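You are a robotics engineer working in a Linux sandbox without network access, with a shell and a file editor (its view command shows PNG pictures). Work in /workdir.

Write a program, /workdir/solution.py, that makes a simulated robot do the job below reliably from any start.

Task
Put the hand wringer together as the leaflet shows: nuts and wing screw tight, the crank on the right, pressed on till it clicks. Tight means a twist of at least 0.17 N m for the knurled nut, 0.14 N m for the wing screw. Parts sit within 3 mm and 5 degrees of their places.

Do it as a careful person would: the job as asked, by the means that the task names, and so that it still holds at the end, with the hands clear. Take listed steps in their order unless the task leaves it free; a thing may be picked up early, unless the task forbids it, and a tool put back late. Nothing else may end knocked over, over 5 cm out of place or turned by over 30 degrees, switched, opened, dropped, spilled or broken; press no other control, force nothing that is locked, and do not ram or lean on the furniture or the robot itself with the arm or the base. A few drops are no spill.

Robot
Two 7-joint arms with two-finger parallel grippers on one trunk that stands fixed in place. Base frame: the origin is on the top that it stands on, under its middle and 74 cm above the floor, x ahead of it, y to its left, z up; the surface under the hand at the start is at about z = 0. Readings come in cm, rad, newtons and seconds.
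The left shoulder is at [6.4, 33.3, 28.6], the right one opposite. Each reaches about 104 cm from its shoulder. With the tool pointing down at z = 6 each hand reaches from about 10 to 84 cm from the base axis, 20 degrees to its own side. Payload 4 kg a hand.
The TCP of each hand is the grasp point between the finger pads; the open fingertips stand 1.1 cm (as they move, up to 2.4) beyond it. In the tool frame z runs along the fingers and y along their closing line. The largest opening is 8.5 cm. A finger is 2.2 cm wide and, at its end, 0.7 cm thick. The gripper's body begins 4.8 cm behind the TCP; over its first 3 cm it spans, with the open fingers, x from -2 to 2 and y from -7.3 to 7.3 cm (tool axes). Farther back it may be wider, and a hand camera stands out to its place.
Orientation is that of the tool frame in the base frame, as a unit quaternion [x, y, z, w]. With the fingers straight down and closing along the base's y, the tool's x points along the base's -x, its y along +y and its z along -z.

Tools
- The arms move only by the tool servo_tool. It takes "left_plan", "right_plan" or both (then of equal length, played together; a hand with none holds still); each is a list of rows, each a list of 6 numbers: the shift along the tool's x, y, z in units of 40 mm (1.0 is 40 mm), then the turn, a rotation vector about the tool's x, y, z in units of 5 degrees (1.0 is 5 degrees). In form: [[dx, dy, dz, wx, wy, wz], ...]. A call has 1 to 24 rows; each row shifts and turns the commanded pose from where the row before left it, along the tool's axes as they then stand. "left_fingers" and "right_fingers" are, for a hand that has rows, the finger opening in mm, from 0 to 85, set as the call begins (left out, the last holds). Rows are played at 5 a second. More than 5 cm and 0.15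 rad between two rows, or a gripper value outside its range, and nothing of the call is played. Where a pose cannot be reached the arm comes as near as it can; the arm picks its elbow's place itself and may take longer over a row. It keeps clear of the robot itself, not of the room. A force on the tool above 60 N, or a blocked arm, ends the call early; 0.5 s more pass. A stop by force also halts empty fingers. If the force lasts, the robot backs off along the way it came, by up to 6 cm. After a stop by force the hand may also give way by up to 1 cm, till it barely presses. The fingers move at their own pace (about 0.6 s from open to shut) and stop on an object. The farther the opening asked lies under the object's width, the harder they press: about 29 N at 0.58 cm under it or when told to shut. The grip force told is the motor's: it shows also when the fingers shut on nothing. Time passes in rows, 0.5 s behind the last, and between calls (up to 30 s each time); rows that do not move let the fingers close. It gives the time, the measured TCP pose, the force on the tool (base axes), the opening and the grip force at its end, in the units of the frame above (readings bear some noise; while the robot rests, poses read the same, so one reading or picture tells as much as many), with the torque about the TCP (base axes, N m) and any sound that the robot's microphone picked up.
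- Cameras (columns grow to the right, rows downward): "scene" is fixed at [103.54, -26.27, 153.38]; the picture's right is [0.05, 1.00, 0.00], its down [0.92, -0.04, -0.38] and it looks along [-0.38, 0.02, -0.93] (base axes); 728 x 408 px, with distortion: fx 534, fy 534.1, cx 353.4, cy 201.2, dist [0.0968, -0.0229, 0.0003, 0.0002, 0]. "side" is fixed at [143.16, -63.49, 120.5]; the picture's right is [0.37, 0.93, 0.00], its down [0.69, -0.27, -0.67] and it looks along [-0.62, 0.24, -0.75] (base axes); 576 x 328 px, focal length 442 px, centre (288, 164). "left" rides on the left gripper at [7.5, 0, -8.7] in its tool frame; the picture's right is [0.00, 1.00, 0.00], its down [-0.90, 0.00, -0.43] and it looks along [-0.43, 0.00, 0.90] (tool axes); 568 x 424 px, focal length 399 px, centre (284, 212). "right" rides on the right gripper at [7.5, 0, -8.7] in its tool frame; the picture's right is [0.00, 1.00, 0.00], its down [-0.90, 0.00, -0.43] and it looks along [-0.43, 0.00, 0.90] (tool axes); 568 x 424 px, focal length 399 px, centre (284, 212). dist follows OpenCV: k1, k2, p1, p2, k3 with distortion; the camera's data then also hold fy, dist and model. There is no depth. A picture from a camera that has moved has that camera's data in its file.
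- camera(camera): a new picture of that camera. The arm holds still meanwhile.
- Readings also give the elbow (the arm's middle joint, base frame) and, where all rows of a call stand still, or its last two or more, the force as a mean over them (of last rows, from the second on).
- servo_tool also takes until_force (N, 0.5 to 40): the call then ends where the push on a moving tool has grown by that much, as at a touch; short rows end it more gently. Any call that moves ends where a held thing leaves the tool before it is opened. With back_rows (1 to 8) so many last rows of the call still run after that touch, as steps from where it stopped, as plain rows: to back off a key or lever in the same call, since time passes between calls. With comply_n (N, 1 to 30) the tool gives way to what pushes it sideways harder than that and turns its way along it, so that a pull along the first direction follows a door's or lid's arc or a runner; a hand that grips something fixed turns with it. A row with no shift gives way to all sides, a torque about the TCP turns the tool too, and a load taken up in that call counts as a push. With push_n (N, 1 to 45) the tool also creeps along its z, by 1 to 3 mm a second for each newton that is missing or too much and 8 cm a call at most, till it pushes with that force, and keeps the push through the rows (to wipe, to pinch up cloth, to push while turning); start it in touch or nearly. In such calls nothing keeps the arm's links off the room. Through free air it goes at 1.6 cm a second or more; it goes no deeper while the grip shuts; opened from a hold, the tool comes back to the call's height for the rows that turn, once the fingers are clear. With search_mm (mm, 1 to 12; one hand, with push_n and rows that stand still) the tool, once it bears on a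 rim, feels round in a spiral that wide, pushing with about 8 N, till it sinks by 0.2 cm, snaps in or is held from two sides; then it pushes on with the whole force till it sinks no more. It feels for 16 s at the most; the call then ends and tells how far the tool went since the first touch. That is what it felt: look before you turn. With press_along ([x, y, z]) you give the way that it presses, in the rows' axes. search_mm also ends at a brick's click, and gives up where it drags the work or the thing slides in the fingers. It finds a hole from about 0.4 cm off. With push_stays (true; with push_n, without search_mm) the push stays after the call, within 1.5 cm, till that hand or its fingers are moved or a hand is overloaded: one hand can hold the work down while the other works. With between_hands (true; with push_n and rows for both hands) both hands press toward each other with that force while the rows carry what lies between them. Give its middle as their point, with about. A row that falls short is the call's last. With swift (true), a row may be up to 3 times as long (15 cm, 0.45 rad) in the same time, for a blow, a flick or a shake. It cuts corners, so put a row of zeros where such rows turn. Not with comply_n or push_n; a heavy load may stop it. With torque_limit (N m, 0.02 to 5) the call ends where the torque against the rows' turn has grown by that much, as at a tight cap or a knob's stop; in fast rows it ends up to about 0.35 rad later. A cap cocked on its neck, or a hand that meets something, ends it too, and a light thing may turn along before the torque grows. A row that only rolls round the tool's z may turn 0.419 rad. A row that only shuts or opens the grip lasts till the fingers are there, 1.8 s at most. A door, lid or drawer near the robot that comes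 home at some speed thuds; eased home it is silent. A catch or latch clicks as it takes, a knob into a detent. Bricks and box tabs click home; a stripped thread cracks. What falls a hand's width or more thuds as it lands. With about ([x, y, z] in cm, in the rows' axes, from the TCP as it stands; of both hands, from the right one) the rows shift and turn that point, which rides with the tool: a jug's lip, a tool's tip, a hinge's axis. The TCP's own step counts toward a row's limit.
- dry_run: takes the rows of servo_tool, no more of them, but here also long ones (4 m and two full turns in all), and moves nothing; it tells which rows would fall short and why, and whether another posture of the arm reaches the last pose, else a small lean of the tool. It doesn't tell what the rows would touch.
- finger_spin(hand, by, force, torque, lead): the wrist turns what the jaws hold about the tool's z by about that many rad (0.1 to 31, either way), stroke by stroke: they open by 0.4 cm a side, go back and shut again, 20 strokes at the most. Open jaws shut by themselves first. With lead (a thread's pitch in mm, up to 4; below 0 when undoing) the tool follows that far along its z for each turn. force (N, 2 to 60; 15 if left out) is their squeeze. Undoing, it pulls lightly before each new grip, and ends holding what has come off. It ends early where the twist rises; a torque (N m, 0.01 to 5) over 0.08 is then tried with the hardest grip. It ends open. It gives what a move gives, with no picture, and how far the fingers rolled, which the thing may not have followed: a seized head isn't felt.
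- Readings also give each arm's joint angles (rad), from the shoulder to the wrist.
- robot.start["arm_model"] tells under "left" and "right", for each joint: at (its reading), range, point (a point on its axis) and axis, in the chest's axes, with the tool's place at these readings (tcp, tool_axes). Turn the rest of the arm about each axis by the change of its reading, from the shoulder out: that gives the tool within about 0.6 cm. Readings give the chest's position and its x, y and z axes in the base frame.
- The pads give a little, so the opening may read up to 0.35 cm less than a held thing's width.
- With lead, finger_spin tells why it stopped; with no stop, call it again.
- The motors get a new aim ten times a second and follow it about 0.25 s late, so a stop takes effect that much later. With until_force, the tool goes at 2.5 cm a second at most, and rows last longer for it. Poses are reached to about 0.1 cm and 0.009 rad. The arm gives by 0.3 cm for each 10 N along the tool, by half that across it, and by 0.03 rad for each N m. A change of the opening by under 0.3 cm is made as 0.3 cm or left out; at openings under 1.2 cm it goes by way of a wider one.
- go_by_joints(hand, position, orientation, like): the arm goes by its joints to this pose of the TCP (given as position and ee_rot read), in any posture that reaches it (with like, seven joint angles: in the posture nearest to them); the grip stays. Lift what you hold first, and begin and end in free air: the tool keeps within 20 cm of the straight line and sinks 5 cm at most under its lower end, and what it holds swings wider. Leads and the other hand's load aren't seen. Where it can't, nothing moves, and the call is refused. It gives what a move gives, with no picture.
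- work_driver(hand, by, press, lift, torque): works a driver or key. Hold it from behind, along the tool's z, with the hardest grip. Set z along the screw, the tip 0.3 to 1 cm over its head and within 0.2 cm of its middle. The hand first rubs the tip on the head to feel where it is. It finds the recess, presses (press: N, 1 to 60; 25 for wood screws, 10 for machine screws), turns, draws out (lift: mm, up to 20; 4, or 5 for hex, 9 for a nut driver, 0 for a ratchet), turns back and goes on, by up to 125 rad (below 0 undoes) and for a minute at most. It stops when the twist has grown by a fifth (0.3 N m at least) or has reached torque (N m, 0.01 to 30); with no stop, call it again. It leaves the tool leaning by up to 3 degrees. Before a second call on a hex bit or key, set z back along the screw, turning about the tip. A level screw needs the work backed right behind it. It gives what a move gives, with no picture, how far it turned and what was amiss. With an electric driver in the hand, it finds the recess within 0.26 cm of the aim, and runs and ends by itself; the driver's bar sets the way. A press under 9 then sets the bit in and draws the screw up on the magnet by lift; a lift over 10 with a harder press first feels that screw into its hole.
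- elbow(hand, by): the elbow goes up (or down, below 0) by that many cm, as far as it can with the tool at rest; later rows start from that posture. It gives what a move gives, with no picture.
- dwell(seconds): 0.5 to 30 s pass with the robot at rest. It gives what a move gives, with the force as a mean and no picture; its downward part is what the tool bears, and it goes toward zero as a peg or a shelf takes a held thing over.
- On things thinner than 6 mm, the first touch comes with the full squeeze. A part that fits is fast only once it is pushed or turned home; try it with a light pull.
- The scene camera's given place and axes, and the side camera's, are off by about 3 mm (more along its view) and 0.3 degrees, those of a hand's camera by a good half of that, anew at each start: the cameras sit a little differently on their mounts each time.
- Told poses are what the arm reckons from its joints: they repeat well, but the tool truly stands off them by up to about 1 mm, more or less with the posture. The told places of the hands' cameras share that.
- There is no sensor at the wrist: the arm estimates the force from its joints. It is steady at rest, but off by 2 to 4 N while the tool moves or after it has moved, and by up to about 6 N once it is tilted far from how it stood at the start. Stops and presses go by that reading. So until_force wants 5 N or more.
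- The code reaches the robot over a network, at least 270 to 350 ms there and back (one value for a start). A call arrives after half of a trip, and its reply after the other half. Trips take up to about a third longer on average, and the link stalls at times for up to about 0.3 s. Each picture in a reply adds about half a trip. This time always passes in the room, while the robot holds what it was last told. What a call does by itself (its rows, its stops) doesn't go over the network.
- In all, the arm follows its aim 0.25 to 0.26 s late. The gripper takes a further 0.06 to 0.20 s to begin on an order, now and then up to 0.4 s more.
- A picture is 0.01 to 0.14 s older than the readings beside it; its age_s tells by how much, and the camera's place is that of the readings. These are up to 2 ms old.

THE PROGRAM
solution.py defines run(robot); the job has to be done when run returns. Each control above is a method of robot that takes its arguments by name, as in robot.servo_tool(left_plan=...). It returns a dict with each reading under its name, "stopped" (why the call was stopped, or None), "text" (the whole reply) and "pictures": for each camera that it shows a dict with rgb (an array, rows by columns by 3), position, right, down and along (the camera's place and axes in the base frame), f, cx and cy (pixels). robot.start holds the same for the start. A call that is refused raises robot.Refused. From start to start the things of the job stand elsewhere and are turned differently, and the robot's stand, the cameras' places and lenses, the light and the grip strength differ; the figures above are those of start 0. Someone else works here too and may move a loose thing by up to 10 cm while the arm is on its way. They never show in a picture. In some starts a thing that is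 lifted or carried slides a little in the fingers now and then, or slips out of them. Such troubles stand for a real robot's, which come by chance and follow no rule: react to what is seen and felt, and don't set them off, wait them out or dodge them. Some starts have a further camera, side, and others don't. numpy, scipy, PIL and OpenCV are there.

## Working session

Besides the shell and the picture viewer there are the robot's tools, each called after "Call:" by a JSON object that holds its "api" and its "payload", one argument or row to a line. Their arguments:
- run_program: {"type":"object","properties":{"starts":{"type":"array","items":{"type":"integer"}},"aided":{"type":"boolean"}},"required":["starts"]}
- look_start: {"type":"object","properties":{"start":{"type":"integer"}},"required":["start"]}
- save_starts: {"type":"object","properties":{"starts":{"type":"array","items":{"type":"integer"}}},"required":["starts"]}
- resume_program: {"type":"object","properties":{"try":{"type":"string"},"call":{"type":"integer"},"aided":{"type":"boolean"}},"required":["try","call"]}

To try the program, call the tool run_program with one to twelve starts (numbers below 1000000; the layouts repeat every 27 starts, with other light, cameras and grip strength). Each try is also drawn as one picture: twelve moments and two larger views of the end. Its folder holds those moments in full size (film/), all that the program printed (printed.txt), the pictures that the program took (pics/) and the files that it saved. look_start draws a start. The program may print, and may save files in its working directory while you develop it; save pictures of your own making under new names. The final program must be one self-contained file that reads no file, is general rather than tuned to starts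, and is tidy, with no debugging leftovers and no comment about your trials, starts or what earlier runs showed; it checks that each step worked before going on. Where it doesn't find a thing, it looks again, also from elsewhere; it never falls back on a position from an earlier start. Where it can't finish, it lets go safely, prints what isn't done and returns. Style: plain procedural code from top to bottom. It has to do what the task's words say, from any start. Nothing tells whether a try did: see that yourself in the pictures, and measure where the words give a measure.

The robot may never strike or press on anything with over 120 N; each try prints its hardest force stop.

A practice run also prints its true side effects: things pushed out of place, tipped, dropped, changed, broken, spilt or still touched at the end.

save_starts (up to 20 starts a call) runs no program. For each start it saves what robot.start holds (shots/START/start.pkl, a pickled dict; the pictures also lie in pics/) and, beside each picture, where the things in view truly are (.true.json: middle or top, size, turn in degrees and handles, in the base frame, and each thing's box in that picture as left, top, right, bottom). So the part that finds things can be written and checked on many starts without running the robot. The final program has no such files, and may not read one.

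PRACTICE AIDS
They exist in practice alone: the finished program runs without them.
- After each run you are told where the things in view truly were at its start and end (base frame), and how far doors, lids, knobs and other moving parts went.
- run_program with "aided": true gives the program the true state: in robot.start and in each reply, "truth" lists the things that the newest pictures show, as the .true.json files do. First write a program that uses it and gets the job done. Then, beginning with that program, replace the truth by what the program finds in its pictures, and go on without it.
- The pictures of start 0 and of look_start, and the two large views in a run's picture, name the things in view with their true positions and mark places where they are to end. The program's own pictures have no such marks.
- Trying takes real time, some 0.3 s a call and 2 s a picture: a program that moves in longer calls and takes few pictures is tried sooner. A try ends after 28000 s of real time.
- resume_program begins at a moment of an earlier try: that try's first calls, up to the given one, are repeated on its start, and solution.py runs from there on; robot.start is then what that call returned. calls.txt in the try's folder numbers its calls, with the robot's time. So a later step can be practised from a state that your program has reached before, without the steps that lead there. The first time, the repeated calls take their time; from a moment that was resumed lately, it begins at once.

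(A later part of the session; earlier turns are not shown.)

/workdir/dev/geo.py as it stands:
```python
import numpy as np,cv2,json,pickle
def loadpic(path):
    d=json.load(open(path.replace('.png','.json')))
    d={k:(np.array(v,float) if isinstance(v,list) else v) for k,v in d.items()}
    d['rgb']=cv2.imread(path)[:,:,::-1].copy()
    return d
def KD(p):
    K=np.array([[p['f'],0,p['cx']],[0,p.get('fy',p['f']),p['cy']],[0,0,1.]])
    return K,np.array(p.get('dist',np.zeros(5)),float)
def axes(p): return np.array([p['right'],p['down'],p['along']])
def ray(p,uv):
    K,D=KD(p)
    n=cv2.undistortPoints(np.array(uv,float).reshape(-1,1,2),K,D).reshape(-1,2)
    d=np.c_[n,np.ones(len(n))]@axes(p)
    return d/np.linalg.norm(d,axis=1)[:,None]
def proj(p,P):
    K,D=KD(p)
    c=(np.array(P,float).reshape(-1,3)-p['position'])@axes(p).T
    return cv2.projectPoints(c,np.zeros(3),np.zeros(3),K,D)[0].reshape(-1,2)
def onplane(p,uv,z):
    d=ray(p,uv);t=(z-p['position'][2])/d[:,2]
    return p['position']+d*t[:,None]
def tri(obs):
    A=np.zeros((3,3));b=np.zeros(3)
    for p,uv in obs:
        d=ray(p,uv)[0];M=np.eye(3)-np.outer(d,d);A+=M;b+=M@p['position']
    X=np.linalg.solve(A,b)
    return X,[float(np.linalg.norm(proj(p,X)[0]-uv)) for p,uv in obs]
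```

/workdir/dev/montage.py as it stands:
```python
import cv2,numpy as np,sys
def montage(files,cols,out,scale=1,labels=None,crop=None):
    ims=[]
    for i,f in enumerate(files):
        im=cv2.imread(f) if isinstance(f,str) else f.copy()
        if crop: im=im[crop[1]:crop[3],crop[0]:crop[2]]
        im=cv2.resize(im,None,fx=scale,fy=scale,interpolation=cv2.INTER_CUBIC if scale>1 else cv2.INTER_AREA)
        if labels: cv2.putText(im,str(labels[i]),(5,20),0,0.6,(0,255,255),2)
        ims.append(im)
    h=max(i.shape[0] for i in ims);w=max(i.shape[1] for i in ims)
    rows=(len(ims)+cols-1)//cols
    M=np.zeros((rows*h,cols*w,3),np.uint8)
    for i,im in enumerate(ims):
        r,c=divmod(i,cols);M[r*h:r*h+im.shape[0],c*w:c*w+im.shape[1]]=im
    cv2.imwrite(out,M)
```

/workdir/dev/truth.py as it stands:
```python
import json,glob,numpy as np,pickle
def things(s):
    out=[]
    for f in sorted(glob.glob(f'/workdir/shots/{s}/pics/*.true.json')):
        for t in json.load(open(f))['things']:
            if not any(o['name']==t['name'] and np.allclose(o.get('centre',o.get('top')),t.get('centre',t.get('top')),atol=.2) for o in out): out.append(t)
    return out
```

```bash
cd /workdir; ls runs/* runs/*/*; head -c 5000 runs/003_start0/printed.txt | cut -c1-400; cat runs/003_start0/calls.txt | head -20
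```

```text
runs/003_start0/calls.txt
runs/003_start0/film.png
runs/003_start0/printed.txt
runs/003_start0/solution.py

runs/003_start0:
calls.txt
film
film.png
pics
printed.txt
solution.py

runs/003_start0/film:
00_0s.png
01_0s.png
02_6s.png
03_6s.png
04_11s.png
05_11s.png
06_17s.png
07_17s.png
08_23s.png
09_23s.png
10_26s.png
11_26s.png

runs/003_start0/pics:
000_left.json
000_left.png
000_right.json
000_right.png
000_scene.json
000_scene.png
000_side.json
000_side.png
004_right.json
004_right.png
008_right.json
008_right.png
011_right.json
011_right.png
014_right.json
014_right.png
018_right.json
018_right.png
021_right.json
021_right.png
025_right.json
025_right.png
028_right.json
028_right.png
032_right.json
032_right.png
035_right.json
035_right.png
/workdir/runs/003_start0 True 3.13.15 (main, Aug  5 2026, 12:25:43) [GCC 15.3.0] ['Refused', 'start']
[{'name': 'drip pan', 'centre': [29.6, 10.6, 0.8], 'size': [22.0, 5.8, 1.6], 'yaw': 131.0, 'tilt': 0, 'foot_top_z': [0.0, 1.6]}, {'name': 'bearing block', 'centre': [22.1, -22.1, 2.8], 'size': [2.9, 3.6, 5.6], 'yaw': 104.0, 'tilt': 0, 'foot_top_z': [0.0, 5.7]}, {'name': 'bearing block', 'centre': [17.7, -26.6, 2.8], 'size': [2.9, 3.6, 5.6], 'yaw': 131.0, 'tilt': 0, 'foot_top_z': [0.0, 5.7]}, {'nam
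right hand would fall short: row 1 (row 1: the arm would meet the other arm; short by 15.0 cm and 1.361 rad; another posture of the arm reaches the last pose)
move [ 63.9 -54.8  28.1] err [-12.79   5.06   5.95] [] [0.572, 0.824, 1.721, 1.368, -0.693, 1.604, -3.061]
move [ 63.9 -54.8  28.1] err [-12.81   5.07   5.94] [] [0.572, 0.822, 1.721, 1.368, -0.693, 1.604, -3.061]
clock: 3.6
left_position: [37.04, -6.7, 41.11]
left_ee_rot: [-0.001, 1.0, 0.0, 0.0]
left_ft_force: [-0.2, 0.1, 0.2]
left_moment: [-0.01, -0.03, 0.01]
left_width: 8.53
left_finger_force: 0.0
left_joint angles: [0.946, 0.483, 0.086, 0.888, -0.04, 1.772, 2.262]
left_elbow: [17.9, 17.41, 65.81]
right_position: [51.14, -49.7, 34.02]
right_ee_rot: [0.427, 0.895, -0.118, 0.055]
right_ft_force: [-0.9, 0.4, 0.5]
right_moment: [-0.18, -0.04, 0.12]
right_width: 8.53
right_finger_force: 0.1
right_joint angles: [0.572, 0.822, 1.721, 1.368, -0.693, 1.604, -3.061]
right_elbow: [33.01, -17.11, 56.71]
right hand out of reach, approached as far as the arm can: row 1 (row 1: the arm would meet the other arm; short by 1.5 cm and 0.14 rad)
right joints allow a turn about the tool's z of: [0.0, -6.283]
chest position: [0.01, 0.01, 28.58]
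chest axes: [[1.0, 0.0, 0.0], [0.0, 1.0, 0.0], [0.0, 0.0, 1.0]]
taken
move [ 61.2 -80.   23.7] err [-10.11  30.24  10.34] [] [0.571, 0.822, 1.719, 1.368, -0.693, 1.604, -3.06]
move [ 61.2 -80.   23.7] err [-10.11  30.24  10.35] [] [0.571, 0.822, 1.719, 1.368, -0.693, 1.604, -3.06]
move [ 50.5 -71.3  23.6] err [ 0.58 21.53 10.42] [] [0.571, 0.822, 1.719, 1.368, -0.693, 1.604, -3.06]
move [ 50.5 -71.3  23.6] err [ 0.59 21.53 10.42] [] [0.571, 0.822, 1.719, 1.368, -0.693, 1.604, -3.06]
move [ 39.9 -62.6  23.5] err [11.28 12.82 10.48] [] [0.571, 0.822, 1.719, 1.368, -0.693, 1.604, -3.06]
move [ 39.9 -62.6  23.5] err [11.28 12.82 10.48] [] [0.571, 0.822, 1.719, 1.368, -0.693, 1.604, -3.06]
move [ 42.  -59.9  16.7] err [ 9.09 10.1  17.29] [] [0.571, 0.822, 1.719, 1.368, -0.693, 1.604, -3.06]
move [ 42.  -59.9  16.7] err [ 9.08 10.1  17.29] [] [0.571, 0.822, 1.719, 1.368, -0.693, 1.604, -3.06]
move [ 52.7 -68.6  16.8] err [-1.6  18.82 17.23] [] [0.571, 0.822, 1.719, 1.368, -0.693, 1.604, -3.06]
move [ 52.7 -68.6  16.8] err [-1.6  18.82 17.23] [] [0.571, 0.822, 1.719, 1.368, -0.693, 1.604, -3.06]
move [ 63.4 -77.3  16.8] err [-12.29  27.53  17.16] [] [0.571, 0.822, 1.719, 1.368, -0.693, 1.604, -3.06]
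move [ 63.4 -77.3  16.8] err [-12.29  27.53  17.16] [] [0.571, 0.822, 1.719, 1.368, -0.693, 1.604, -3.06]
move [ 65.1 -75.2  10.1] err [-13.99  25.43  23.95] [] [0.571, 0.822, 1.719, 1.368, -0.693, 1.604, -3.06]
move [ 65.1 -75.2  10.1] err [-13.99  25.43  23.95] [] [0.571, 0.822, 1.719, 1.368, -0.693, 1.604, -3.06]
move [ 54.4 -66.5  10. ] err [-3.29 16.71 24.01] [] [0.571, 0
1 0.2 s dry_run
2 2.6 s servo_tool
3 3.6 s servo_tool
4 3.9 s camera
5 5.0 s servo_tool
6 6.0 s servo_tool
7 6.3 s camera
8 7.4 s servo_tool
9 8.4 s servo_tool
10 8.7 s camera
11 9.8 s servo_tool
12 10.8 s servo_tool
13 11.1 s camera
14 12.3 s servo_tool
15 13.3 s servo_tool
16 13.6 s camera
17 14.7 s servo_tool
18 15.7 s servo_tool
19 16.0 s camera
20 17.1 s servo_tool
```

```bash
cd /workdir; cat > dev/kin.py <<'E'
import numpy as np
from scipy.spatial.transform import Rotation as Rot
def rot(a,t):
    K=np.array([[0,-a[2],a[1]],[a[2],0,-a[0]],[-a[1],a[0],0]])
    return np.eye(3)+np.sin(t)*K+(1-np.cos(t))*K@K
class Arm:
    def __init__(s,start,h):
        m=start['arm_model'][h]; c=np.array([0,0,28.58])
        s.at=np.array(m['at']);s.rng=np.array(m['range']);s.pt=np.array(m['point'])+c
        s.ax=np.array(m['axis']);s.ax/=np.linalg.norm(s.ax,axis=1)[:,None]
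        s.tcp=np.array(m['tcp'])+c; s.R=Rot.from_matrix(np.array(m['tool_axes']).T).as_matrix()
    def fk(s,q):
        R=np.eye(3);t=np.zeros(3);P=[];A=[]
        for i in range(7):
            P.append(R@s.pt[i]+t);A.append(R@s.ax[i])
            Q=rot(s.ax[i],q[i]-s.at[i]); t=t+R@(s.pt[i]-Q@s.pt[i]);R=R@Q
        return R@s.tcp+t,R@s.R,np.array(P),np.array(A)
    def ik(s,p,R,q,it=60,pull=0.0,qn=None):
        q=np.array(q,float)
        for k in range(it):
            p0,R0,P,A=s.fk(q)
            e=np.r_[(p-p0)/30,Rot.from_matrix(R@R0.T).as_rotvec()]
            J=np.r_[np.cross(A,p0-P).T/30,A.T]
            Ji=J.T@np.linalg.inv(J@J.T+1e-4*np.eye(6))
            d=Ji@e
            if pull: d+=(np.eye(7)-Ji@J)@(pull*((0 if qn is None else qn)-q))
            n=np.abs(d).max()
            if n>.3:d*=.3/n
            q=np.clip(q+d,s.rng[:,0]+.03,s.rng[:,1]-.03)
            if np.abs(e).max()<1e-4 and n<1e-3:break
        return q,np.abs(e).max()<2e-3
E
python3 -c "
import sys;sys.path.insert(0,'dev')
from kin import *
import pickle
np.set_printoptions(precision=3,suppress=True,linewidth=150)
for s in range(0,27):
    d=pickle.load(open(f'shots/{s}/start.pkl','rb'))
    print(s,d['left_joint angles'],d['right_joint angles'])
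for h in ['left','right']:
    a=Arm(d,h);print(a.fk(np.zeros(7)))
"
```

```text
0 [0.946, 0.483, 0.086, 0.888, -0.04, 1.772, 2.262] [0.518, 0.272, 1.175, 1.456, -0.25, 1.576, -2.501]
1 [0.942, 0.449, 0.183, 0.806, -0.082, 1.892, 2.337] [-0.545, -0.058, -0.154, 1.51, -0.01, 1.689, -2.751]
2 [0.663, 0.583, -0.176, 0.853, 0.098, 1.712, 2.346] [-0.047, 0.328, 0.745, 1.374, -0.22, 1.527, -2.367]
3 [0.822, 0.391, 0.003, 0.923, -0.002, 1.826, 2.323] [1.297, -0.295, 0.635, 1.607, 0.178, 1.77, 2.498]
4 [0.525, 0.614, -0.504, 0.761, 0.284, 1.819, 2.265] [0.536, 0.232, 1.1, 1.41, -0.208, 1.621, -2.601]
5 [0.628, 0.546, -0.168, 0.836, 0.089, 1.763, 2.386] [1.876, -0.592, 0.941, 1.564, 0.497, 1.913, 2.295]
6 [0.702, 0.403, -0.216, 0.887, 0.087, 1.859, 2.265] [-1.288, -0.117, -0.686, 1.588, -0.075, 1.644, -2.543]
7 [0.857, 0.466, -0.023, 0.775, 0.012, 1.899, 2.265] [0.061, 0.126, 0.623, 1.435, -0.072, 1.604, -2.587]
8 [0.876, 0.38, 0.129, 0.911, -0.049, 1.852, 2.37] [-0.188, 0.199, 0.476, 1.47, -0.091, 1.494, -2.478]
9 [0.785, 0.559, 0.122, 0.92, -0.066, 1.669, 2.452] [0.086, 0.335, 0.782, 1.309, -0.234, 1.59, -2.478]
10 [0.831, 0.408, 0.005, 0.864, -0.002, 1.868, 2.314] [1.274, -0.283, 0.63, 1.604, 0.168, 1.765, 2.51]
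11 [0.82, 0.648, 0.031, 0.883, -0.019, 1.611, 2.346] [-0.199, 0.122, 0.454, 1.541, -0.052, 1.492, -2.485]
12 [0.885, 0.459, 0.047, 0.784, -0.021, 1.897, 2.292] [-0.321, 0.007, 0.131, 1.663, -0.002, 1.47, -2.69]
13 [0.426, 0.641, -0.255, 0.85, 0.152, 1.665, 2.525] [0.552, 0.337, 1.169, 1.473, -0.311, 1.532, -2.532]
14 [0.799, 0.405, -0.052, 0.89, 0.021, 1.848, 2.3] [0.209, 0.346, 0.932, 1.398, -0.274, 1.534, -2.44]
15 [0.747, 0.604, -0.033, 0.81, 0.021, 1.728, 2.367] [-0.398, 0.026, 0.187, 1.513, -0.005, 1.604, -2.557]
16 [0.632, 0.538, -0.141, 0.841, 0.072, 1.766, 2.402] [0.098, 0.141, 0.641, 1.419, -0.084, 1.606, -2.606]
17 [0.897, 0.405, 0.124, 0.906, -0.051, 1.834, 2.346] [0.454, 0.236, 1.084, 1.403, -0.208, 1.627, -2.534]
18 [0.749, 0.557, 0.063, 0.834, -0.033, 1.751, 2.442] [-0.124, 0.037, 0.321, 1.506, -0.012, 1.599, -2.695]
19 [0.798, 0.524, -0.253, 0.693, 0.136, 1.936, 2.173] [0.483, 0.255, 1.105, 1.497, -0.229, 1.527, -2.522]
20 [0.73, 0.609, -0.075, 0.784, 0.044, 1.749, 2.358] [0.099, 0.141, 0.639, 1.503, -0.084, 1.524, -2.602]
21 [0.745, 0.604, -0.033, 0.789, 0.021, 1.747, 2.374] [1.405, -0.41, 0.908, 1.693, 0.321, 1.702, 2.646]
22 [0.925, 0.429, 0.166, 0.834, -0.073, 1.88, 2.347] [-0.01, 0.028, 0.386, 1.422, -0.01, 1.691, -2.747]
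23 [0.709, 0.408, -0.213, 0.878, 0.087, 1.862, 2.262] [-0.382, -0.042, -0.035, 1.431, -0.003, 1.751, -2.794]
24 [0.911, 0.433, 0.138, 0.831, -0.063, 1.881, 2.334] [0.04, 0.18, 0.67, 1.436, -0.11, 1.566, -2.519]
25 [0.726, 0.562, 0.021, 0.787, -0.01, 1.792, 2.429] [1.44, -0.408, 0.915, 1.637, 0.326, 1.752, 2.634]
26 [0.67, 0.574, -0.112, 0.717, 0.061, 1.85, 2.395] [0.091, 0.138, 0.635, 1.435, -0.082, 1.595, -2.601]
(array([  5.997,  32.861, 133.041]), array([[-1., -0., -0.],
       [ 0., -1., -0.],
       [-0., -0.,  1.]]), array([[  6.   ,  33.   ,  15.75 ],
       [  5.998,  33.534,  28.58 ],
       [  6.   ,  34.17 ,  49.619],
       [  6.004,  33.535,  70.662],
       [  6.006,  32.898,  91.503],
       [  5.999,  32.881, 102.09 ],
       [  5.997,  32.861, 118.84 ]]), array([[ 0.,  0., -1.],
       [ 0.,  1.,  0.],
       [ 0.,  0.,  1.],
       [ 0.,  1.,  0.],
       [-0., -0.,  1.],
       [ 0.,  1., -0.],
       [-0., -0.,  1.]]))
(array([  6.002, -32.866, 133.044]), array([[-1., -0.,  0.],
       [ 0., -1., -0.],
       [ 0., -0.,  1.]]), array([[  6.   , -33.   ,  15.75 ],
       [  6.001, -33.542,  28.58 ],
       [  6.002, -34.175,  49.619],
       [  6.003, -33.541,  70.659],
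       [  6.   , -32.9  ,  91.493],
       [  5.999, -32.886, 102.094],
       [  6.   , -32.864, 118.844]]), array([[ 0.,  0.,  1.],
       [ 0.,  1.,  0.],
       [ 0.,  0., -1.],
       [-0.,  1.,  0.],
       [-0.,  0., -1.],
       [-0.,  1.,  0.],
       [-0.,  0., -1.]]))
```

View /workdir/runs/003_start0/pics/004_right.png

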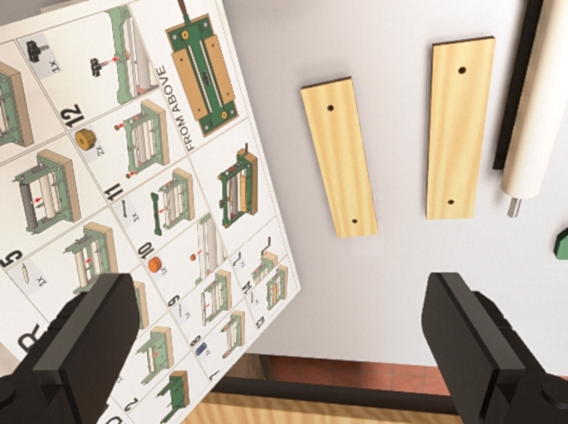

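```bash
cd /workdir; cat > dev/lib.py <<'E'
import numpy as np, os, sys
from scipy.spatial.transform import Rotation as Rot
from kin import *
np.set_printoptions(precision=2,suppress=True,linewidth=170)
S={}
def init(robot):
    S['robot']=robot;S['r']=robot.start
    import pickle
    st=robot.start if 'arm_model' in robot.start else pickle.load(open('/workdir/shots/0/start.pkl','rb'))
    S['arm']={h:Arm(st,h) for h in('left','right')}
def pose(h):
    r=S['r']; return np.array(r[h+'_position'],float), Rot.from_quat(r[h+'_ee_rot']).as_matrix()
def joints(h): return np.array(S['r'][h+'_joint angles'])
def rows_to(p0,R0,p1,R1,step=4.0,turn=0.14):
    w=Rot.from_matrix(R0.T@R1).as_rotvec()
    n=int(max(1,np.ceil(np.linalg.norm(p1-p0)/step),np.ceil(np.linalg.norm(w)/turn)))
    rows=[];R=R0
    for i in range(n):
        rows.append([float(x) for x in list(R.T@(p1-p0)/n/4)+list(np.degrees(w/n)/5)]); R=R@Rot.from_rotvec(w/n).as_matrix()
    return rows
def extra(r):
    keys=('clock','left_','right_','chest')
    return ' | '.join(l for l in r['text'].split('\n') if not l.startswith(keys))
def move(h,p,R=None,step=4.0,fingers=None,**kw):
    p0,R0=pose(h);p=np.array(p,float)
    if R is None:R=R0
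    rows=rows_to(p0,R0,p,R,step)
    if fingers is not None: kw[h+'_fingers']=fingers
    for i in range(0,len(rows),24):
        S['r']=S['robot'].servo_tool(**{h+'_plan':rows[i:i+24]},**kw)
        if S['r']['stopped']: break
    r=S['r']
    print('move',h,p,'err',pose(h)[0]-p,np.degrees(Rot.from_matrix(pose(h)[1]@R.T).as_rotvec()),'F',r[h+'_ft_force'],'w',r[h+'_width'],r[h+'_finger_force'],'q',joints(h),r['stopped'],extra(r))
    return r
def jump(h,p,R,like=None):
    kw={} if like is None else {'like':[float(x) for x in like]}
    S['r']=S['robot'].go_by_joints(hand=h,position=[float(x) for x in p],orientation=[float(x) for x in Rot.from_matrix(R).as_quat()],**kw)
    print('jump',h,np.array(p),'err',pose(h)[0]-p,joints(h),S['r']['stopped'],extra(S['r']))
def snap(c):
    r=S['robot'].camera(camera=c);return r['pictures'][c]
CP=np.array([7.5,0,-8.7]); CR=np.array([[0,1,0],[-0.9026,0,-0.4304],[-0.4304,0,0.9026]])
def campose(pos,along,down):
    along=along/np.linalg.norm(along); down=down-along*(down@along); down=down/np.linalg.norm(down)
    W=np.array([np.cross(down,along),down,along])
    R=Rot.from_matrix(W.T@CR).as_matrix()
    return pos-R@CP,R
def down(yaw):
    # tool x (camera side) points along yaw (deg), z straight down
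    c,s=np.cos(np.radians(yaw)),np.sin(np.radians(yaw))
    return np.array([[c,s,0],[s,-c,0],[0,0,-1.]])
E
cat > solution.py <<'E'
import sys; sys.path.insert(0,'/workdir/dev')
from lib import *
def run(robot):
    init(robot)
    move('left',[35,25,40])
    TL=np.array([61.5,-91,26.5]);TR=np.array([29.1,-64.6,26.3]);BL=np.array([70.7,-79.6,0.2])
    u=TR-TL;v=BL-TL;n=np.cross(v,u);n/=np.linalg.norm(n)
    p,R=campose(TL+.5*u+.5*v+n*36+np.array([0,0,8]),-n+np.array([0,0,-.22]),v)
    q,ok=S['arm']['right'].ik(p,R,[0,.3,0,1.5,0,1.5,0]);print(q,ok)
    jump('right',p,R,q)
    snap('right')
    for j,b in enumerate([.25,.52,.80]):
        for a in ([.17,.5,.83] if j%2==0 else [.83,.5,.17]):
            d=n+np.array([0,0,[.5,.7,.9][j]]);d/=np.linalg.norm(d)
            p,R=campose(TL+a*u+(b+.06)*v+d*17.5,-d,v)
            move('right',p,R)
            snap('right')
E
python3 - <<'E'
import sys; sys.path.insert(0,'/workdir/dev')
from lib import *
import pickle
a=Arm(pickle.load(open('shots/0/start.pkl','rb')),'right')
TL=np.array([61.5,-91,26.5]);TR=np.array([29.1,-64.6,26.3]);BL=np.array([70.7,-79.6,0.2])
u=TR-TL;v=BL-TL;n=np.cross(v,u);n/=np.linalg.norm(n)
for sg in (1,-1):
  for j,b in enumerate([.25,.52,.80]):
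    for aa in [.17,.5,.83]:
        d=n+np.array([0,0,[.5,.7,.9][j] if sg==1 else 0]);d/=np.linalg.norm(d)
        p,R=campose(TL+aa*u+(b+.06*sg)*v+d*17.5,-d,sg*v)
        q,ok=a.ik(p,R,[0,.3,0,1.5,0,1.5,0],200,.05);print(sg,p,R[:,2],q,ok,(p+R[:,2]-TL)@n,a.fk(q)[2][5])
E
```

```text
1 [ 62.95 -77.91  21.11] [-0.58 -0.72 -0.39] [-0.54  1.63  1.11  0.06  0.04  2.01 -1.64] False 6.064568960204976 [ 67.44 -72.92  22.53]
1 [ 52.25 -69.2   21.05] [-0.58 -0.72 -0.39] [ 0.11  1.23  0.92  0.95  0.28  1.51 -1.84] True 6.064568960204982 [ 70.18 -47.06  33.15]
1 [ 41.56 -60.49  20.98] [-0.58 -0.72 -0.39] [ 0.47  1.14  1.11  1.54  0.18  1.25 -1.88] True 6.064568960204991 [ 59.49 -38.35  33.08]
1 [ 65.26 -75.05  14.59] [-0.55 -0.69 -0.47] [-0.59  1.73  1.11  0.06 -0.05  2.01 -1.8 ] False 6.095713101936977 [ 64.48 -75.46  15.06]
1 [ 54.56 -66.34  14.52] [-0.55 -0.69 -0.47] [ 0.1   1.29  0.84  0.89  0.21  1.52 -1.92] True 6.095713101936977 [ 71.73 -45.14  29.14]
1 [ 43.87 -57.62  14.46] [-0.55 -0.69 -0.47] [ 0.45  1.18  1.    1.49  0.1   1.25 -1.96] True 6.09571310193697 [ 61.04 -36.42  29.07]
1 [ 67.67 -72.06   7.67] [-0.53 -0.66 -0.53] [-0.58  1.82  1.11  0.06 -0.15  2.01 -1.98] False 6.084897166766789 [ 63.69 -74.05   8.79]
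1 [ 56.98 -63.35   7.6 ] [-0.53 -0.66 -0.53] [ 0.08  1.38  0.76  0.78  0.16  1.54 -2.  ] True 6.0848971667667895 [ 73.43 -43.02  24.15]
1 [ 46.28 -54.63   7.53] [-0.53 -0.66 -0.53] [ 0.43  1.25  0.9   1.41  0.02  1.25 -2.04] True 6.084897166766802 [ 62.74 -34.31  24.09]
-1 [ 60.35 -81.13  27.24] [-0.36 -0.45 -0.82] [-0.66  1.46  0.71  0.06 -0.12  2.01  1.54] False 5.516366078135786 [ 62.71 -79.39  34.51]
-1 [ 49.65 -72.42  27.17] [-0.36 -0.45 -0.82] [-0.36  0.78  0.19  0.98  0.48  1.52  1.33] True 5.51636607813579 [ 60.95 -58.53  52.41]
-1 [ 38.96 -63.71  27.1 ] [-0.36 -0.45 -0.82] [-0.26  0.47  0.17  1.56  0.53  1.34  1.12] True 5.516366078135797 [ 50.26 -49.82  52.34]
-1 [ 62.83 -78.06  20.13] [-0.36 -0.45 -0.82] [-0.51  1.44  0.67  0.06 -0.06  2.01  1.48] False 5.516366078135793 [ 69.21 -69.81  35.81]
-1 [ 52.14 -69.34  20.07] [-0.36 -0.45 -0.82] [-0.3   0.87  0.17  1.05  0.47  1.42  1.2 ] True 5.516366078135791 [ 63.44 -55.45  45.31]
-1 [ 41.45 -60.63  20.  ] [-0.36 -0.45 -0.82] [-0.19  0.58  0.15  1.62  0.52  1.23  0.97] True 5.516366078135791 [ 52.75 -46.74  45.24]
-1 [ 65.41 -74.86  12.77] [-0.36 -0.45 -0.82] [-0.55  1.66  0.68  0.06 -0.09  2.01  1.35] False 5.516366078135784 [ 67.45 -72.35  19.76]
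-1 [ 54.71 -66.15  12.7 ] [-0.36 -0.45 -0.82] [-0.24  0.98  0.17  1.06  0.45  1.35  1.08] True 5.516366078135796 [ 66.02 -52.26  37.95]
-1 [ 44.02 -57.44  12.64] [-0.36 -0.45 -0.82] [-0.12  0.73  0.14  1.62  0.51  1.13  0.84] True 5.516366078135796 [ 55.33 -43.55  37.88]
```

```bash
cd /workdir; cat > solution.py <<'E'
import sys; sys.path.insert(0,'/workdir/dev')
from lib import *
def run(robot):
    init(robot)
    move('left',[35,25,40])
    TL=np.array([61.5,-91,26.5]);TR=np.array([29.1,-64.6,26.3]);BL=np.array([70.7,-79.6,0.2])
    u=TR-TL;v=BL-TL;n=np.cross(v,u);n/=np.linalg.norm(n)
    p,R=campose(TL+.55*u+.5*v+n*33,-n,-v)
    q,ok=S['arm']['right'].ik(p,R,[0,.3,0,1.5,0,1.5,0],200,.05);print(q,ok)
    jump('right',p,R,q)
    snap('right')
    for j,b in enumerate([.25,.52,.80]):
        for a in ([.17,.5,.83] if j%2==1 else [.83,.5,.17]):
            d=n+(u/42*.35 if a<.3 else 0);d=d/np.linalg.norm(d)
            p,R=campose(TL+a*u+(b-.03)*v+d*16.5,-d,-v)
            print(S['arm']['right'].ik(p,R,joints('right')))
            move('right',p,R)
            snap('right')
E
```

```text
(no output)
```

Call:
{"api": "run_program", "payload": {
  "starts": [0]
}}

```text
start 0: the program ran to its end; ended at 36 s after 21 calls; force stops 0; side effects: none; picture: runs/004_start0/film.png
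truly, at the start (base frame, cm): drip pan middle [29.6, 10.6, 0.8], turned 131.0 degrees; bearing block middle [22.1, -22.1, 2.8], turned 104.0 degrees; bearing block middle [17.7, -26.6, 2.8], turned 131.0 degrees; long roller middle [67.3, -40.2, 2.2], turned -135.0 degrees; short roller middle [42.6, -15.4, 2.2], turned -135.0 degrees; pressure block middle [25.1, -14.1, 1.5], turned 134.0 degrees; pressure block middle [11.4, -14.4, 1.5], turned 150.0 degrees; coil spring middle [18.4, -18.8, 1.1], turned 100.0 degrees; coil spring middle [6.5, -17.4, 1.1], turned 159.0 degrees; pressure bar middle [56.9, -15.7, 0.8], turned 131.0 degrees; thrust pad middle [31.7, -14.6, 0.5], turned 167.0 degrees; top bar middle [79.4, -40.2, 1.0], turned 140.0 degrees; feed board middle [67.7, -50.0, 0.6], turned 138.0 degrees; feed board middle [61.5, -60.3, 0.6], turned 144.0 degrees; knurled nut middle [14.1, -23.1, 0.8], turned 156.0 degrees; knurled nut middle [19.1, 5.8, 0.8], turned 148.0 degrees
truly, at the end (base frame, cm): drip pan middle [29.6, 10.6, 0.8], turned 131.0 degrees; bearing block middle [22.1, -22.1, 2.8], turned 104.0 degrees; bearing block middle [17.7, -26.6, 2.8], turned 131.0 degrees; long roller middle [67.3, -40.2, 2.2], turned -135.0 degrees; short roller middle [42.6, -15.4, 2.2], turned -135.0 degrees; pressure block middle [25.1, -14.1, 1.5], turned 134.0 degrees; pressure block middle [11.4, -14.4, 1.5], turned 150.0 degrees; coil spring middle [18.4, -18.8, 1.1], turned 100.0 degrees; coil spring middle [6.5, -17.4, 1.1], turned 159.0 degrees; pressure bar middle [56.9, -15.7, 0.8], turned 131.0 degrees; thrust pad middle [31.7, -14.6, 0.5], turned 167.0 degrees; top bar middle [79.4, -40.2, 1.0], turned 140.0 degrees; feed board middle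 [67.7, -50.0, 0.6], turned 138.0 degrees; feed board middle [61.5, -60.3, 0.6], turned 144.0 degrees; knurled nut middle [14.1, -23.1, 0.8], turned 156.0 degrees; knurled nut middle [19.1, 5.8, 0.8], turned 148.0 degrees
6  0.31  0.05] F [1.1, -1.5, 0.2] w 8.53 0.1 q [-0.24  0.48  0.2   1.58  0.53  1.3   1.12] None right joints allow a turn about the tool's z of: [5.76, -2.094]
(array([-0.35,  0.79,  0.21,  1.02,  0.46,  1.48,  1.32]), np.True_)
move right [ 49.38 -72.76  25.89] err [0.03 0.07 0.01] [0.04 0.35 0.02] F [-1.1, -0.7, -0.7] w 8.53 0.1 q [-0.35  0.79  0.2   1.01  0.47  1.49  1.32] None right joints allow a turn about the tool's z of: [5.061, -1.92]
(array([-0.42,  0.86,  0.16,  0.89,  0.54,  1.21,  1.49]), np.True_)
move right [ 58.53 -80.54  25.81] err [ 0.11 -0.03  0.21] [-0.12 -0.57 -0.15] F [0.4, -0.9, -1.1] w 8.53 0.1 q [-0.42  0.86  0.16  0.9   0.54  1.2   1.48] None right joints allow a turn about the tool's z of: [5.061, -1.745]
(array([-0.35,  0.94,  0.17,  0.96,  0.56,  1.12,  1.35]), np.True_)
move right [ 61.01 -77.47  18.71] err [-0.    0.04 -0.06] [-0.14  0.28  0.24] F [-1.6, -0.4, 0.1] w 8.53 0.1 q [-0.35  0.94  0.17  0.96  0.56  1.12  1.36] None right joints allow a turn about the tool's z of: [5.061, -1.92]
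(array([-0.29,  0.88,  0.19,  1.08,  0.46,  1.39,  1.19]), np.True_)
move right [ 51.86 -69.68  18.79] err [-0.05  0.03  0.01] [ 0.06 -0.04 -0.05] F [0.5, -2.2, -2.0] w 8.53 0.0 q [-0.29  0.87  0.19  1.08  0.46  1.39  1.19] None right joints allow a turn about the tool's z of: [5.061, -2.094]
(array([-0.16,  0.6 ,  0.2 ,  1.64,  0.5 ,  1.18,  0.98]), np.True_)
move right [ 41.17 -60.97  18.73] err [-0.03 -0.1  -0.05] [ 0.14 -0.12  0.07] F [0.1, -2.3, -2.0] w 8.53 0.0 q [-0.17  0.6   0.2   1.64  0.51  1.18  0.98] None right joints allow a turn about the tool's z of: [5.411, -2.443]
(array([-0.11,  0.75,  0.18,  1.64,  0.49,  1.09,  0.84]), np.True_)
move right [ 43.75 -57.78  11.36] err [0.04 0.01 0.04] [ 0.02  0.06 -0.06] F [-0.5, 0.7, -0.6] w 8.53 0.0 q [-0.11  0.75  0.18  1.64  0.49  1.09  0.84] None right joints allow a turn about the tool's z of: [5.236, -2.618]
(array([-0.24,  0.99,  0.17,  1.08,  0.45,  1.32,  1.08]), np.True_)
move right [ 54.44 -66.49  11.43] err [-0.05 -0.    0.  ] [ 0.14  0.24 -0.24] F [-0.8, -0.4, 2.1] w 8.53 0.0 q [-0.25  0.99  0.17  1.07  0.45  1.33  1.08] None right joints allow a turn about the tool's z of: [4.887, -2.269]
(array([-0.29,  1.05,  0.16,  0.97,  0.58,  1.07,  1.22]), np.True_)
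move right [ 63.59 -74.27  11.34] err [-0.02  0.04 -0.02] [-0.05  0.11  0.06] F [-2.7, 0.0, 0.0] w 8.53 0.0 q [-0.29  1.05  0.17  0.97  0.58  1.07  1.23] None right joints allow a turn about the tool's z of: [4.887, -1.92]
```

```bash
cd /workdir; ls runs/004_start0/pics/*.png | tr '\n' ' '; python3 - <<'E'
import sys; sys.path.insert(0,'/workdir/dev')
from montage import *
import glob
fs=sorted(glob.glob('runs/004_start0/pics/*_right.png'))[1:]
montage(fs[:1],1,'v/a.png',2.5)
montage([fs[3],fs[2],fs[1]],1,'v/b.png',2,crop=(40,0,528,300))
montage(fs[4:7],1,'v/c.png',2,crop=(40,0,528,300))
montage([fs[9],fs[8],fs[7]],1,'v/d.png',2,crop=(40,0,528,300))
E
```

```text
runs/004_start0/pics/000_left.png runs/004_start0/pics/000_right.png runs/004_start0/pics/000_scene.png runs/004_start0/pics/000_side.png runs/004_start0/pics/004_right.png runs/004_start0/pics/006_right.png runs/004_start0/pics/008_right.png runs/004_start0/pics/011_right.png runs/004_start0/pics/013_right.png runs/004_start0/pics/015_right.png runs/004_start0/pics/018_right.png runs/004_start0/pics/020_right.png runs/004_start0/pics/022_right.png runs/004_start0/pics/025_right.png 
```

View /workdir/v/b.png

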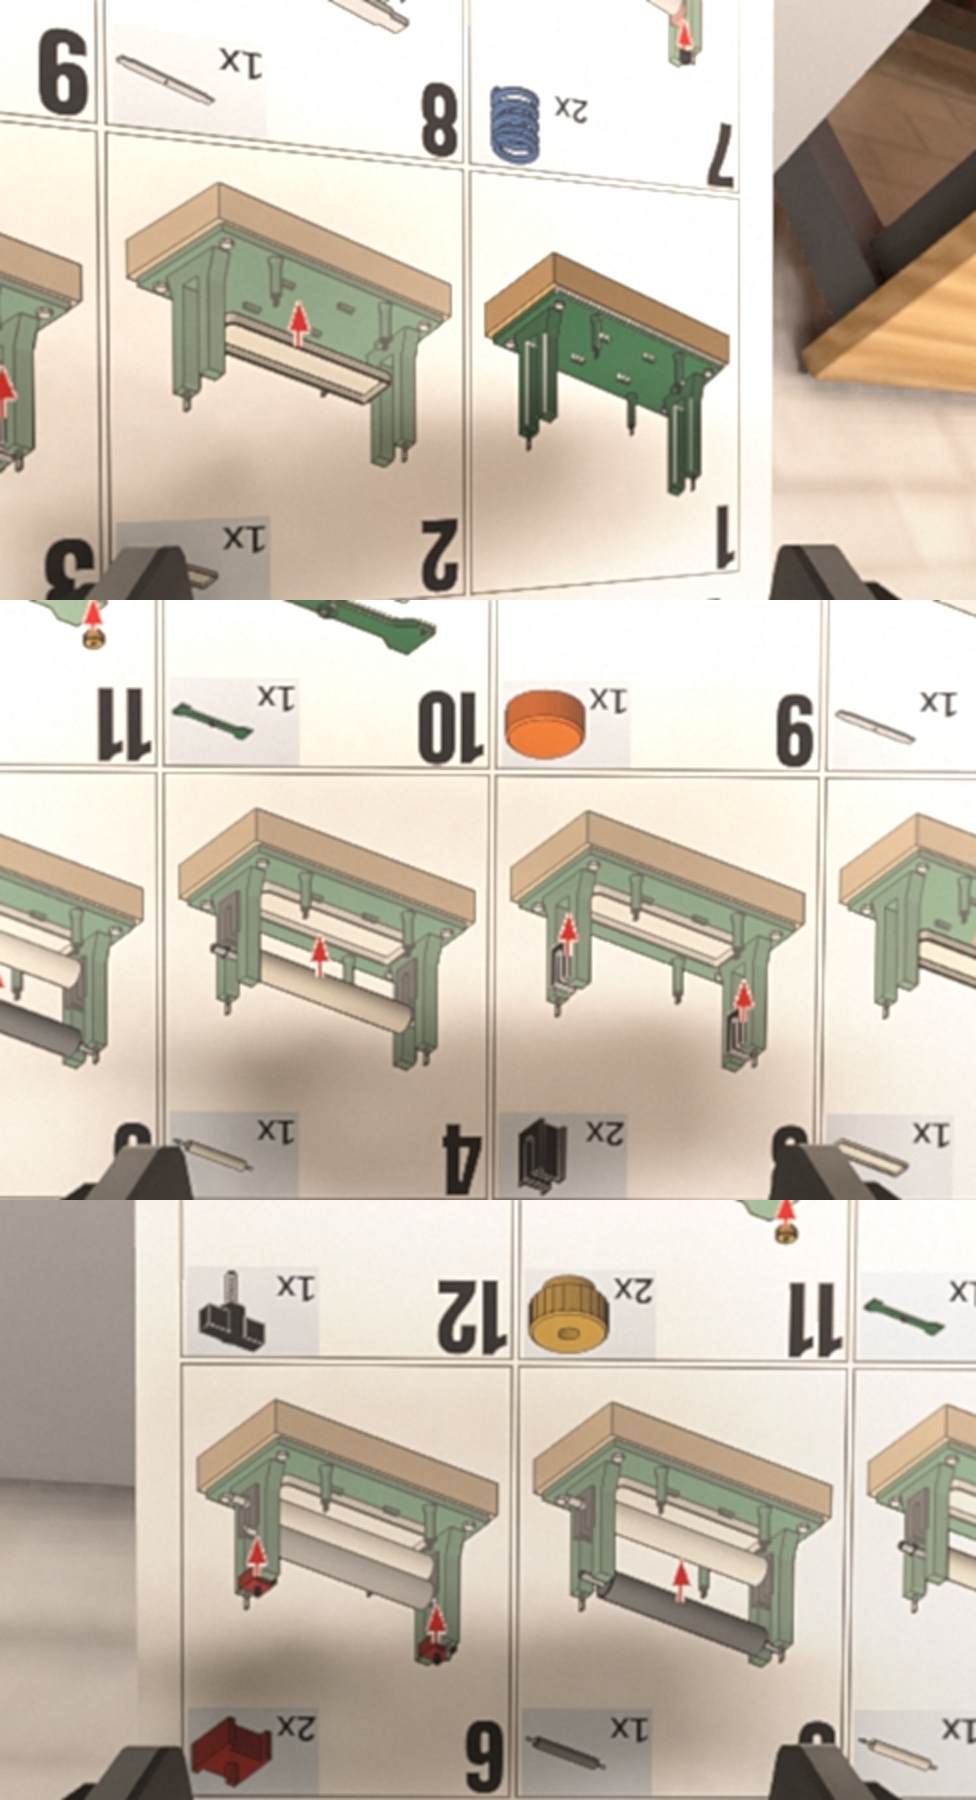

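View /workdir/v/c.png

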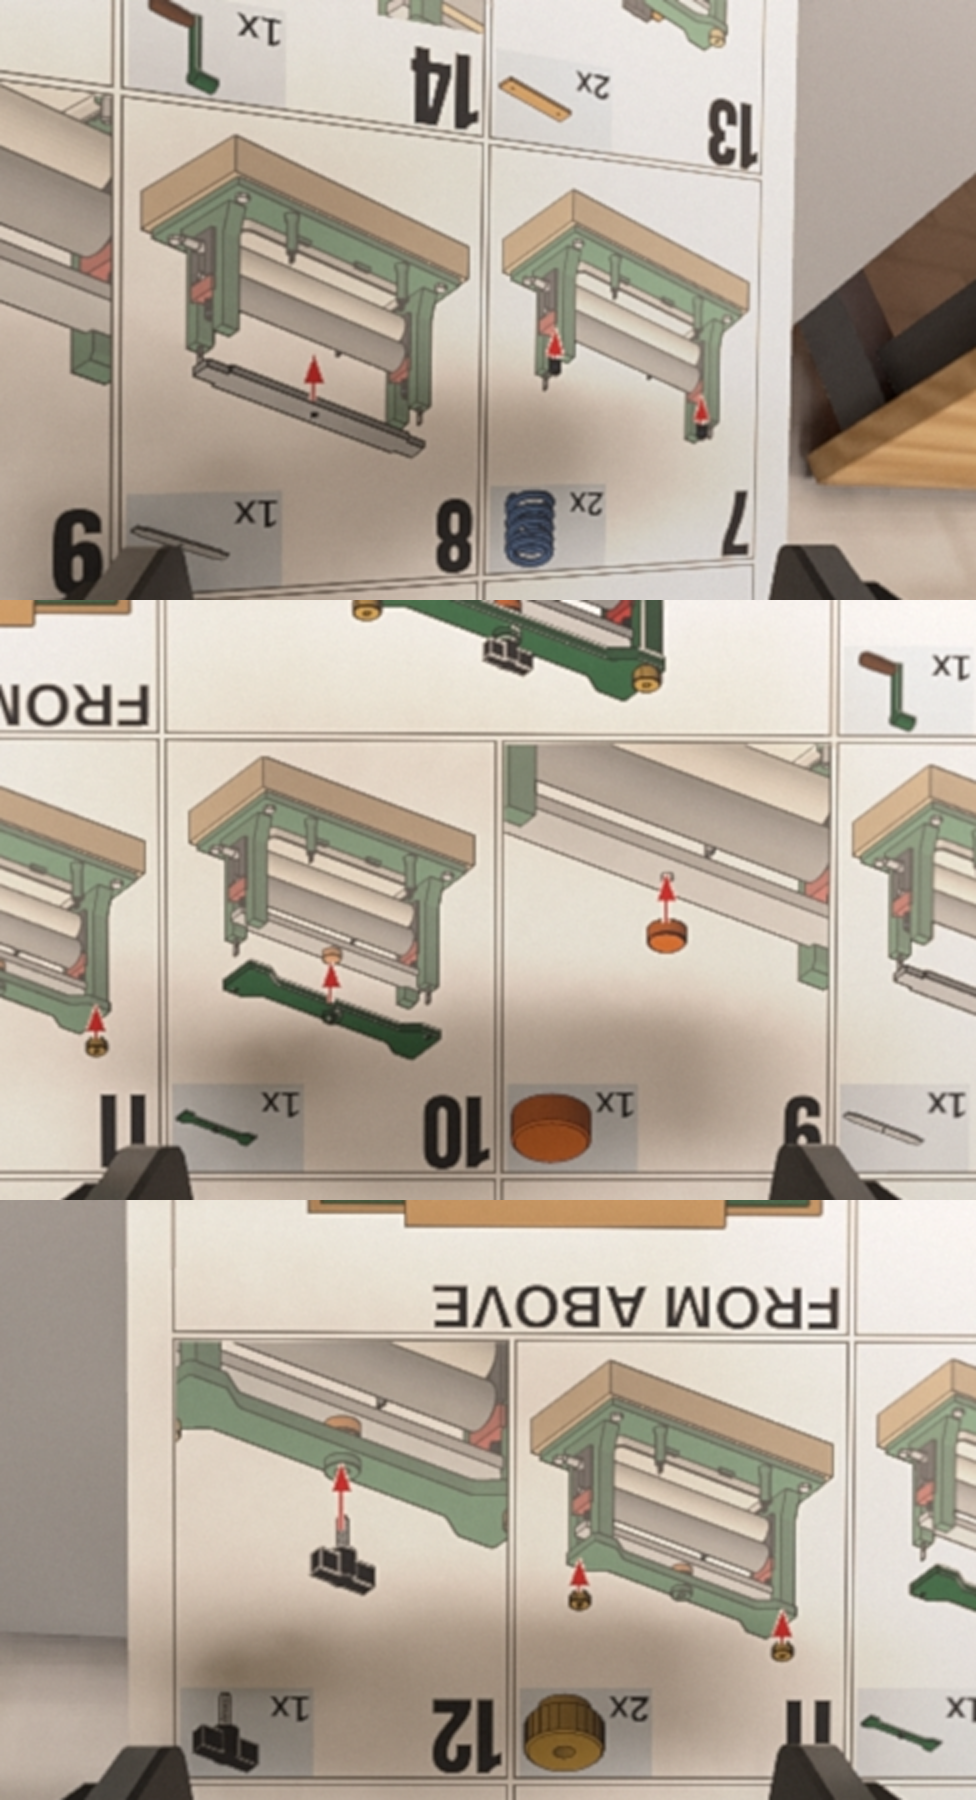

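View /workdir/v/d.png

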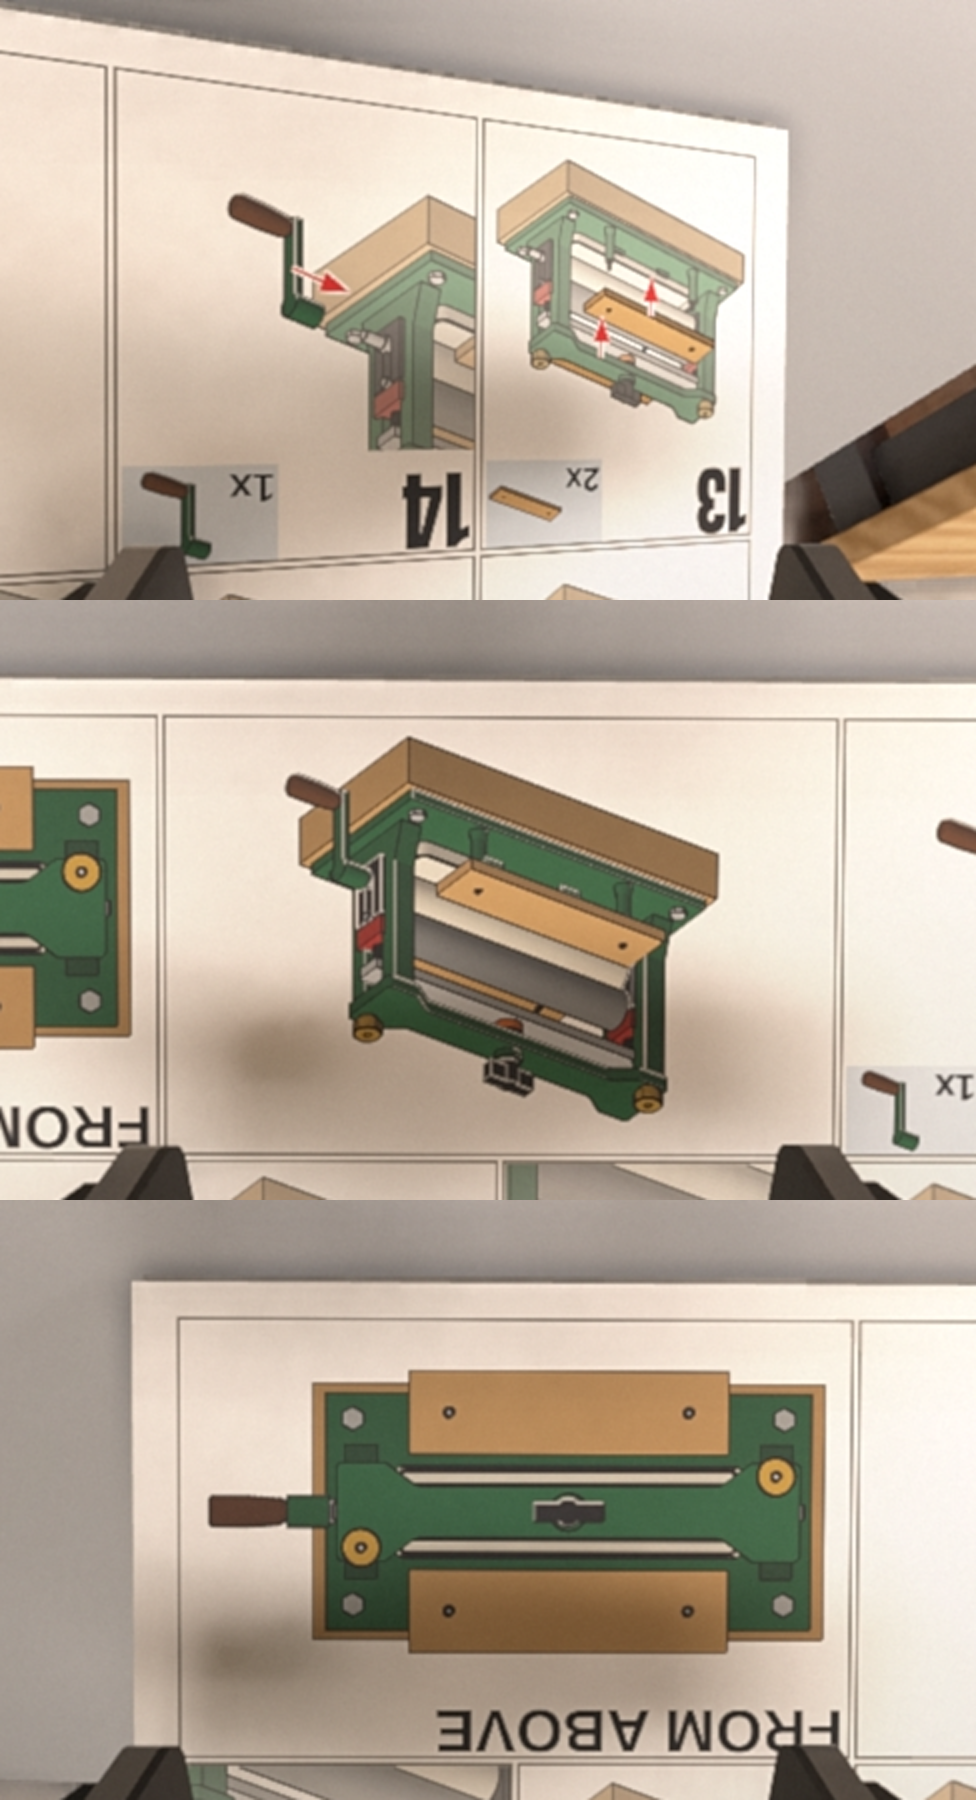

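```bash
cd /workdir; python3 - <<'E'
import sys; sys.path.insert(0,'/workdir/dev')
from truth import *
from geo import *
from lib import *
sc=8
im=np.full((110*sc,130*sc,3),255,np.uint8)
def px(p): return (int((p[1]+85)*sc),int((p[0]+15)*sc))
st=pickle.load(open('shots/0/start.pkl','rb'))
for h,col in(('left',(255,230,230)),('right',(230,255,230))):
    a=Arm(st,h)
    for x in range(-12,95,3):
        for y in range(-84,44,3):
            b=np.array([x-6,y-(33 if h=='left' else -33)]);az=np.arctan2(b[1],b[0])
            q0=[-az if h=='left' else az,.5,0,1.5,0,1.1,0]
            q,ok=a.ik(np.array([x,y,1.5]),down(np.degrees(az)),q0,30)
            if ok:
                c=px((x,y));cv2.circle(im,(c[0]+(4 if h=='left' else -4),c[1]),3,(255,150,150) if h=='left' else (100,220,100),-1)
C={'bearing block':(0,0,0),'pressure block':(0,0,255),'coil spring':(255,0,0),'thrust pad':(0,140,255),'knurled nut':(0,180,180)}
for s in range(27):
    for t in things(s):
        if t['name'] in C: cv2.circle(im,px(t['centre']),5,C[t['name']],-1)
        else:
            y=np.radians(t['yaw'] if 'roller' not in t['name'] else 135);d=np.array([np.cos(y),np.sin(y),0])*max(t['size'])/2
            cv2.line(im,px(t['centre']-d),px(t['centre']+d),(120,120,120),1)
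for p in((6,33),(6,-33),(0,0)): cv2.circle(im,px(p),int(4.6*sc),(0,0,0),2)
cv2.line(im,px((28.5,-21)),px((50,-41)),(0,128,0),4)
cv2.imwrite('v/a.png',im)
E
cat > solution.py <<'E'
import sys; sys.path.insert(0,'/workdir/dev')
from lib import *
def look(h,target,dist,az,el):
    d=np.array([np.cos(np.radians(az))*np.cos(np.radians(el)),np.sin(np.radians(az))*np.cos(np.radians(el)),np.sin(np.radians(el))])
    return d
def run(robot):
    sys.stdout=open('log.txt','w')
    init(robot)
    # left hand: small parts
    for p,yaw in [((24,2,16),180),((26,2,7),180),((28,-6,7),140),((22,-2,7),225),((15,-8,14),180),((14,-9,8),110),((13,-6,8),30),((17,-12,16),100),((15,-17,12),100),((20,-15,12),45),((22,-22,16),60)]:
        R=down(yaw)
        p0,R0=pose('left')
        move('left',[p0[0],p0[1],max(p0[2],16)])
        move('left',[p[0],p[1],max(p[2],16)],R)
        move('left',p,R)
        snap('left')
    move('left',[20,-10,30]);move('left',[30,20,35])
    snap('scene')
    sys.stdout.flush()
E
```

```text
(no output)
```

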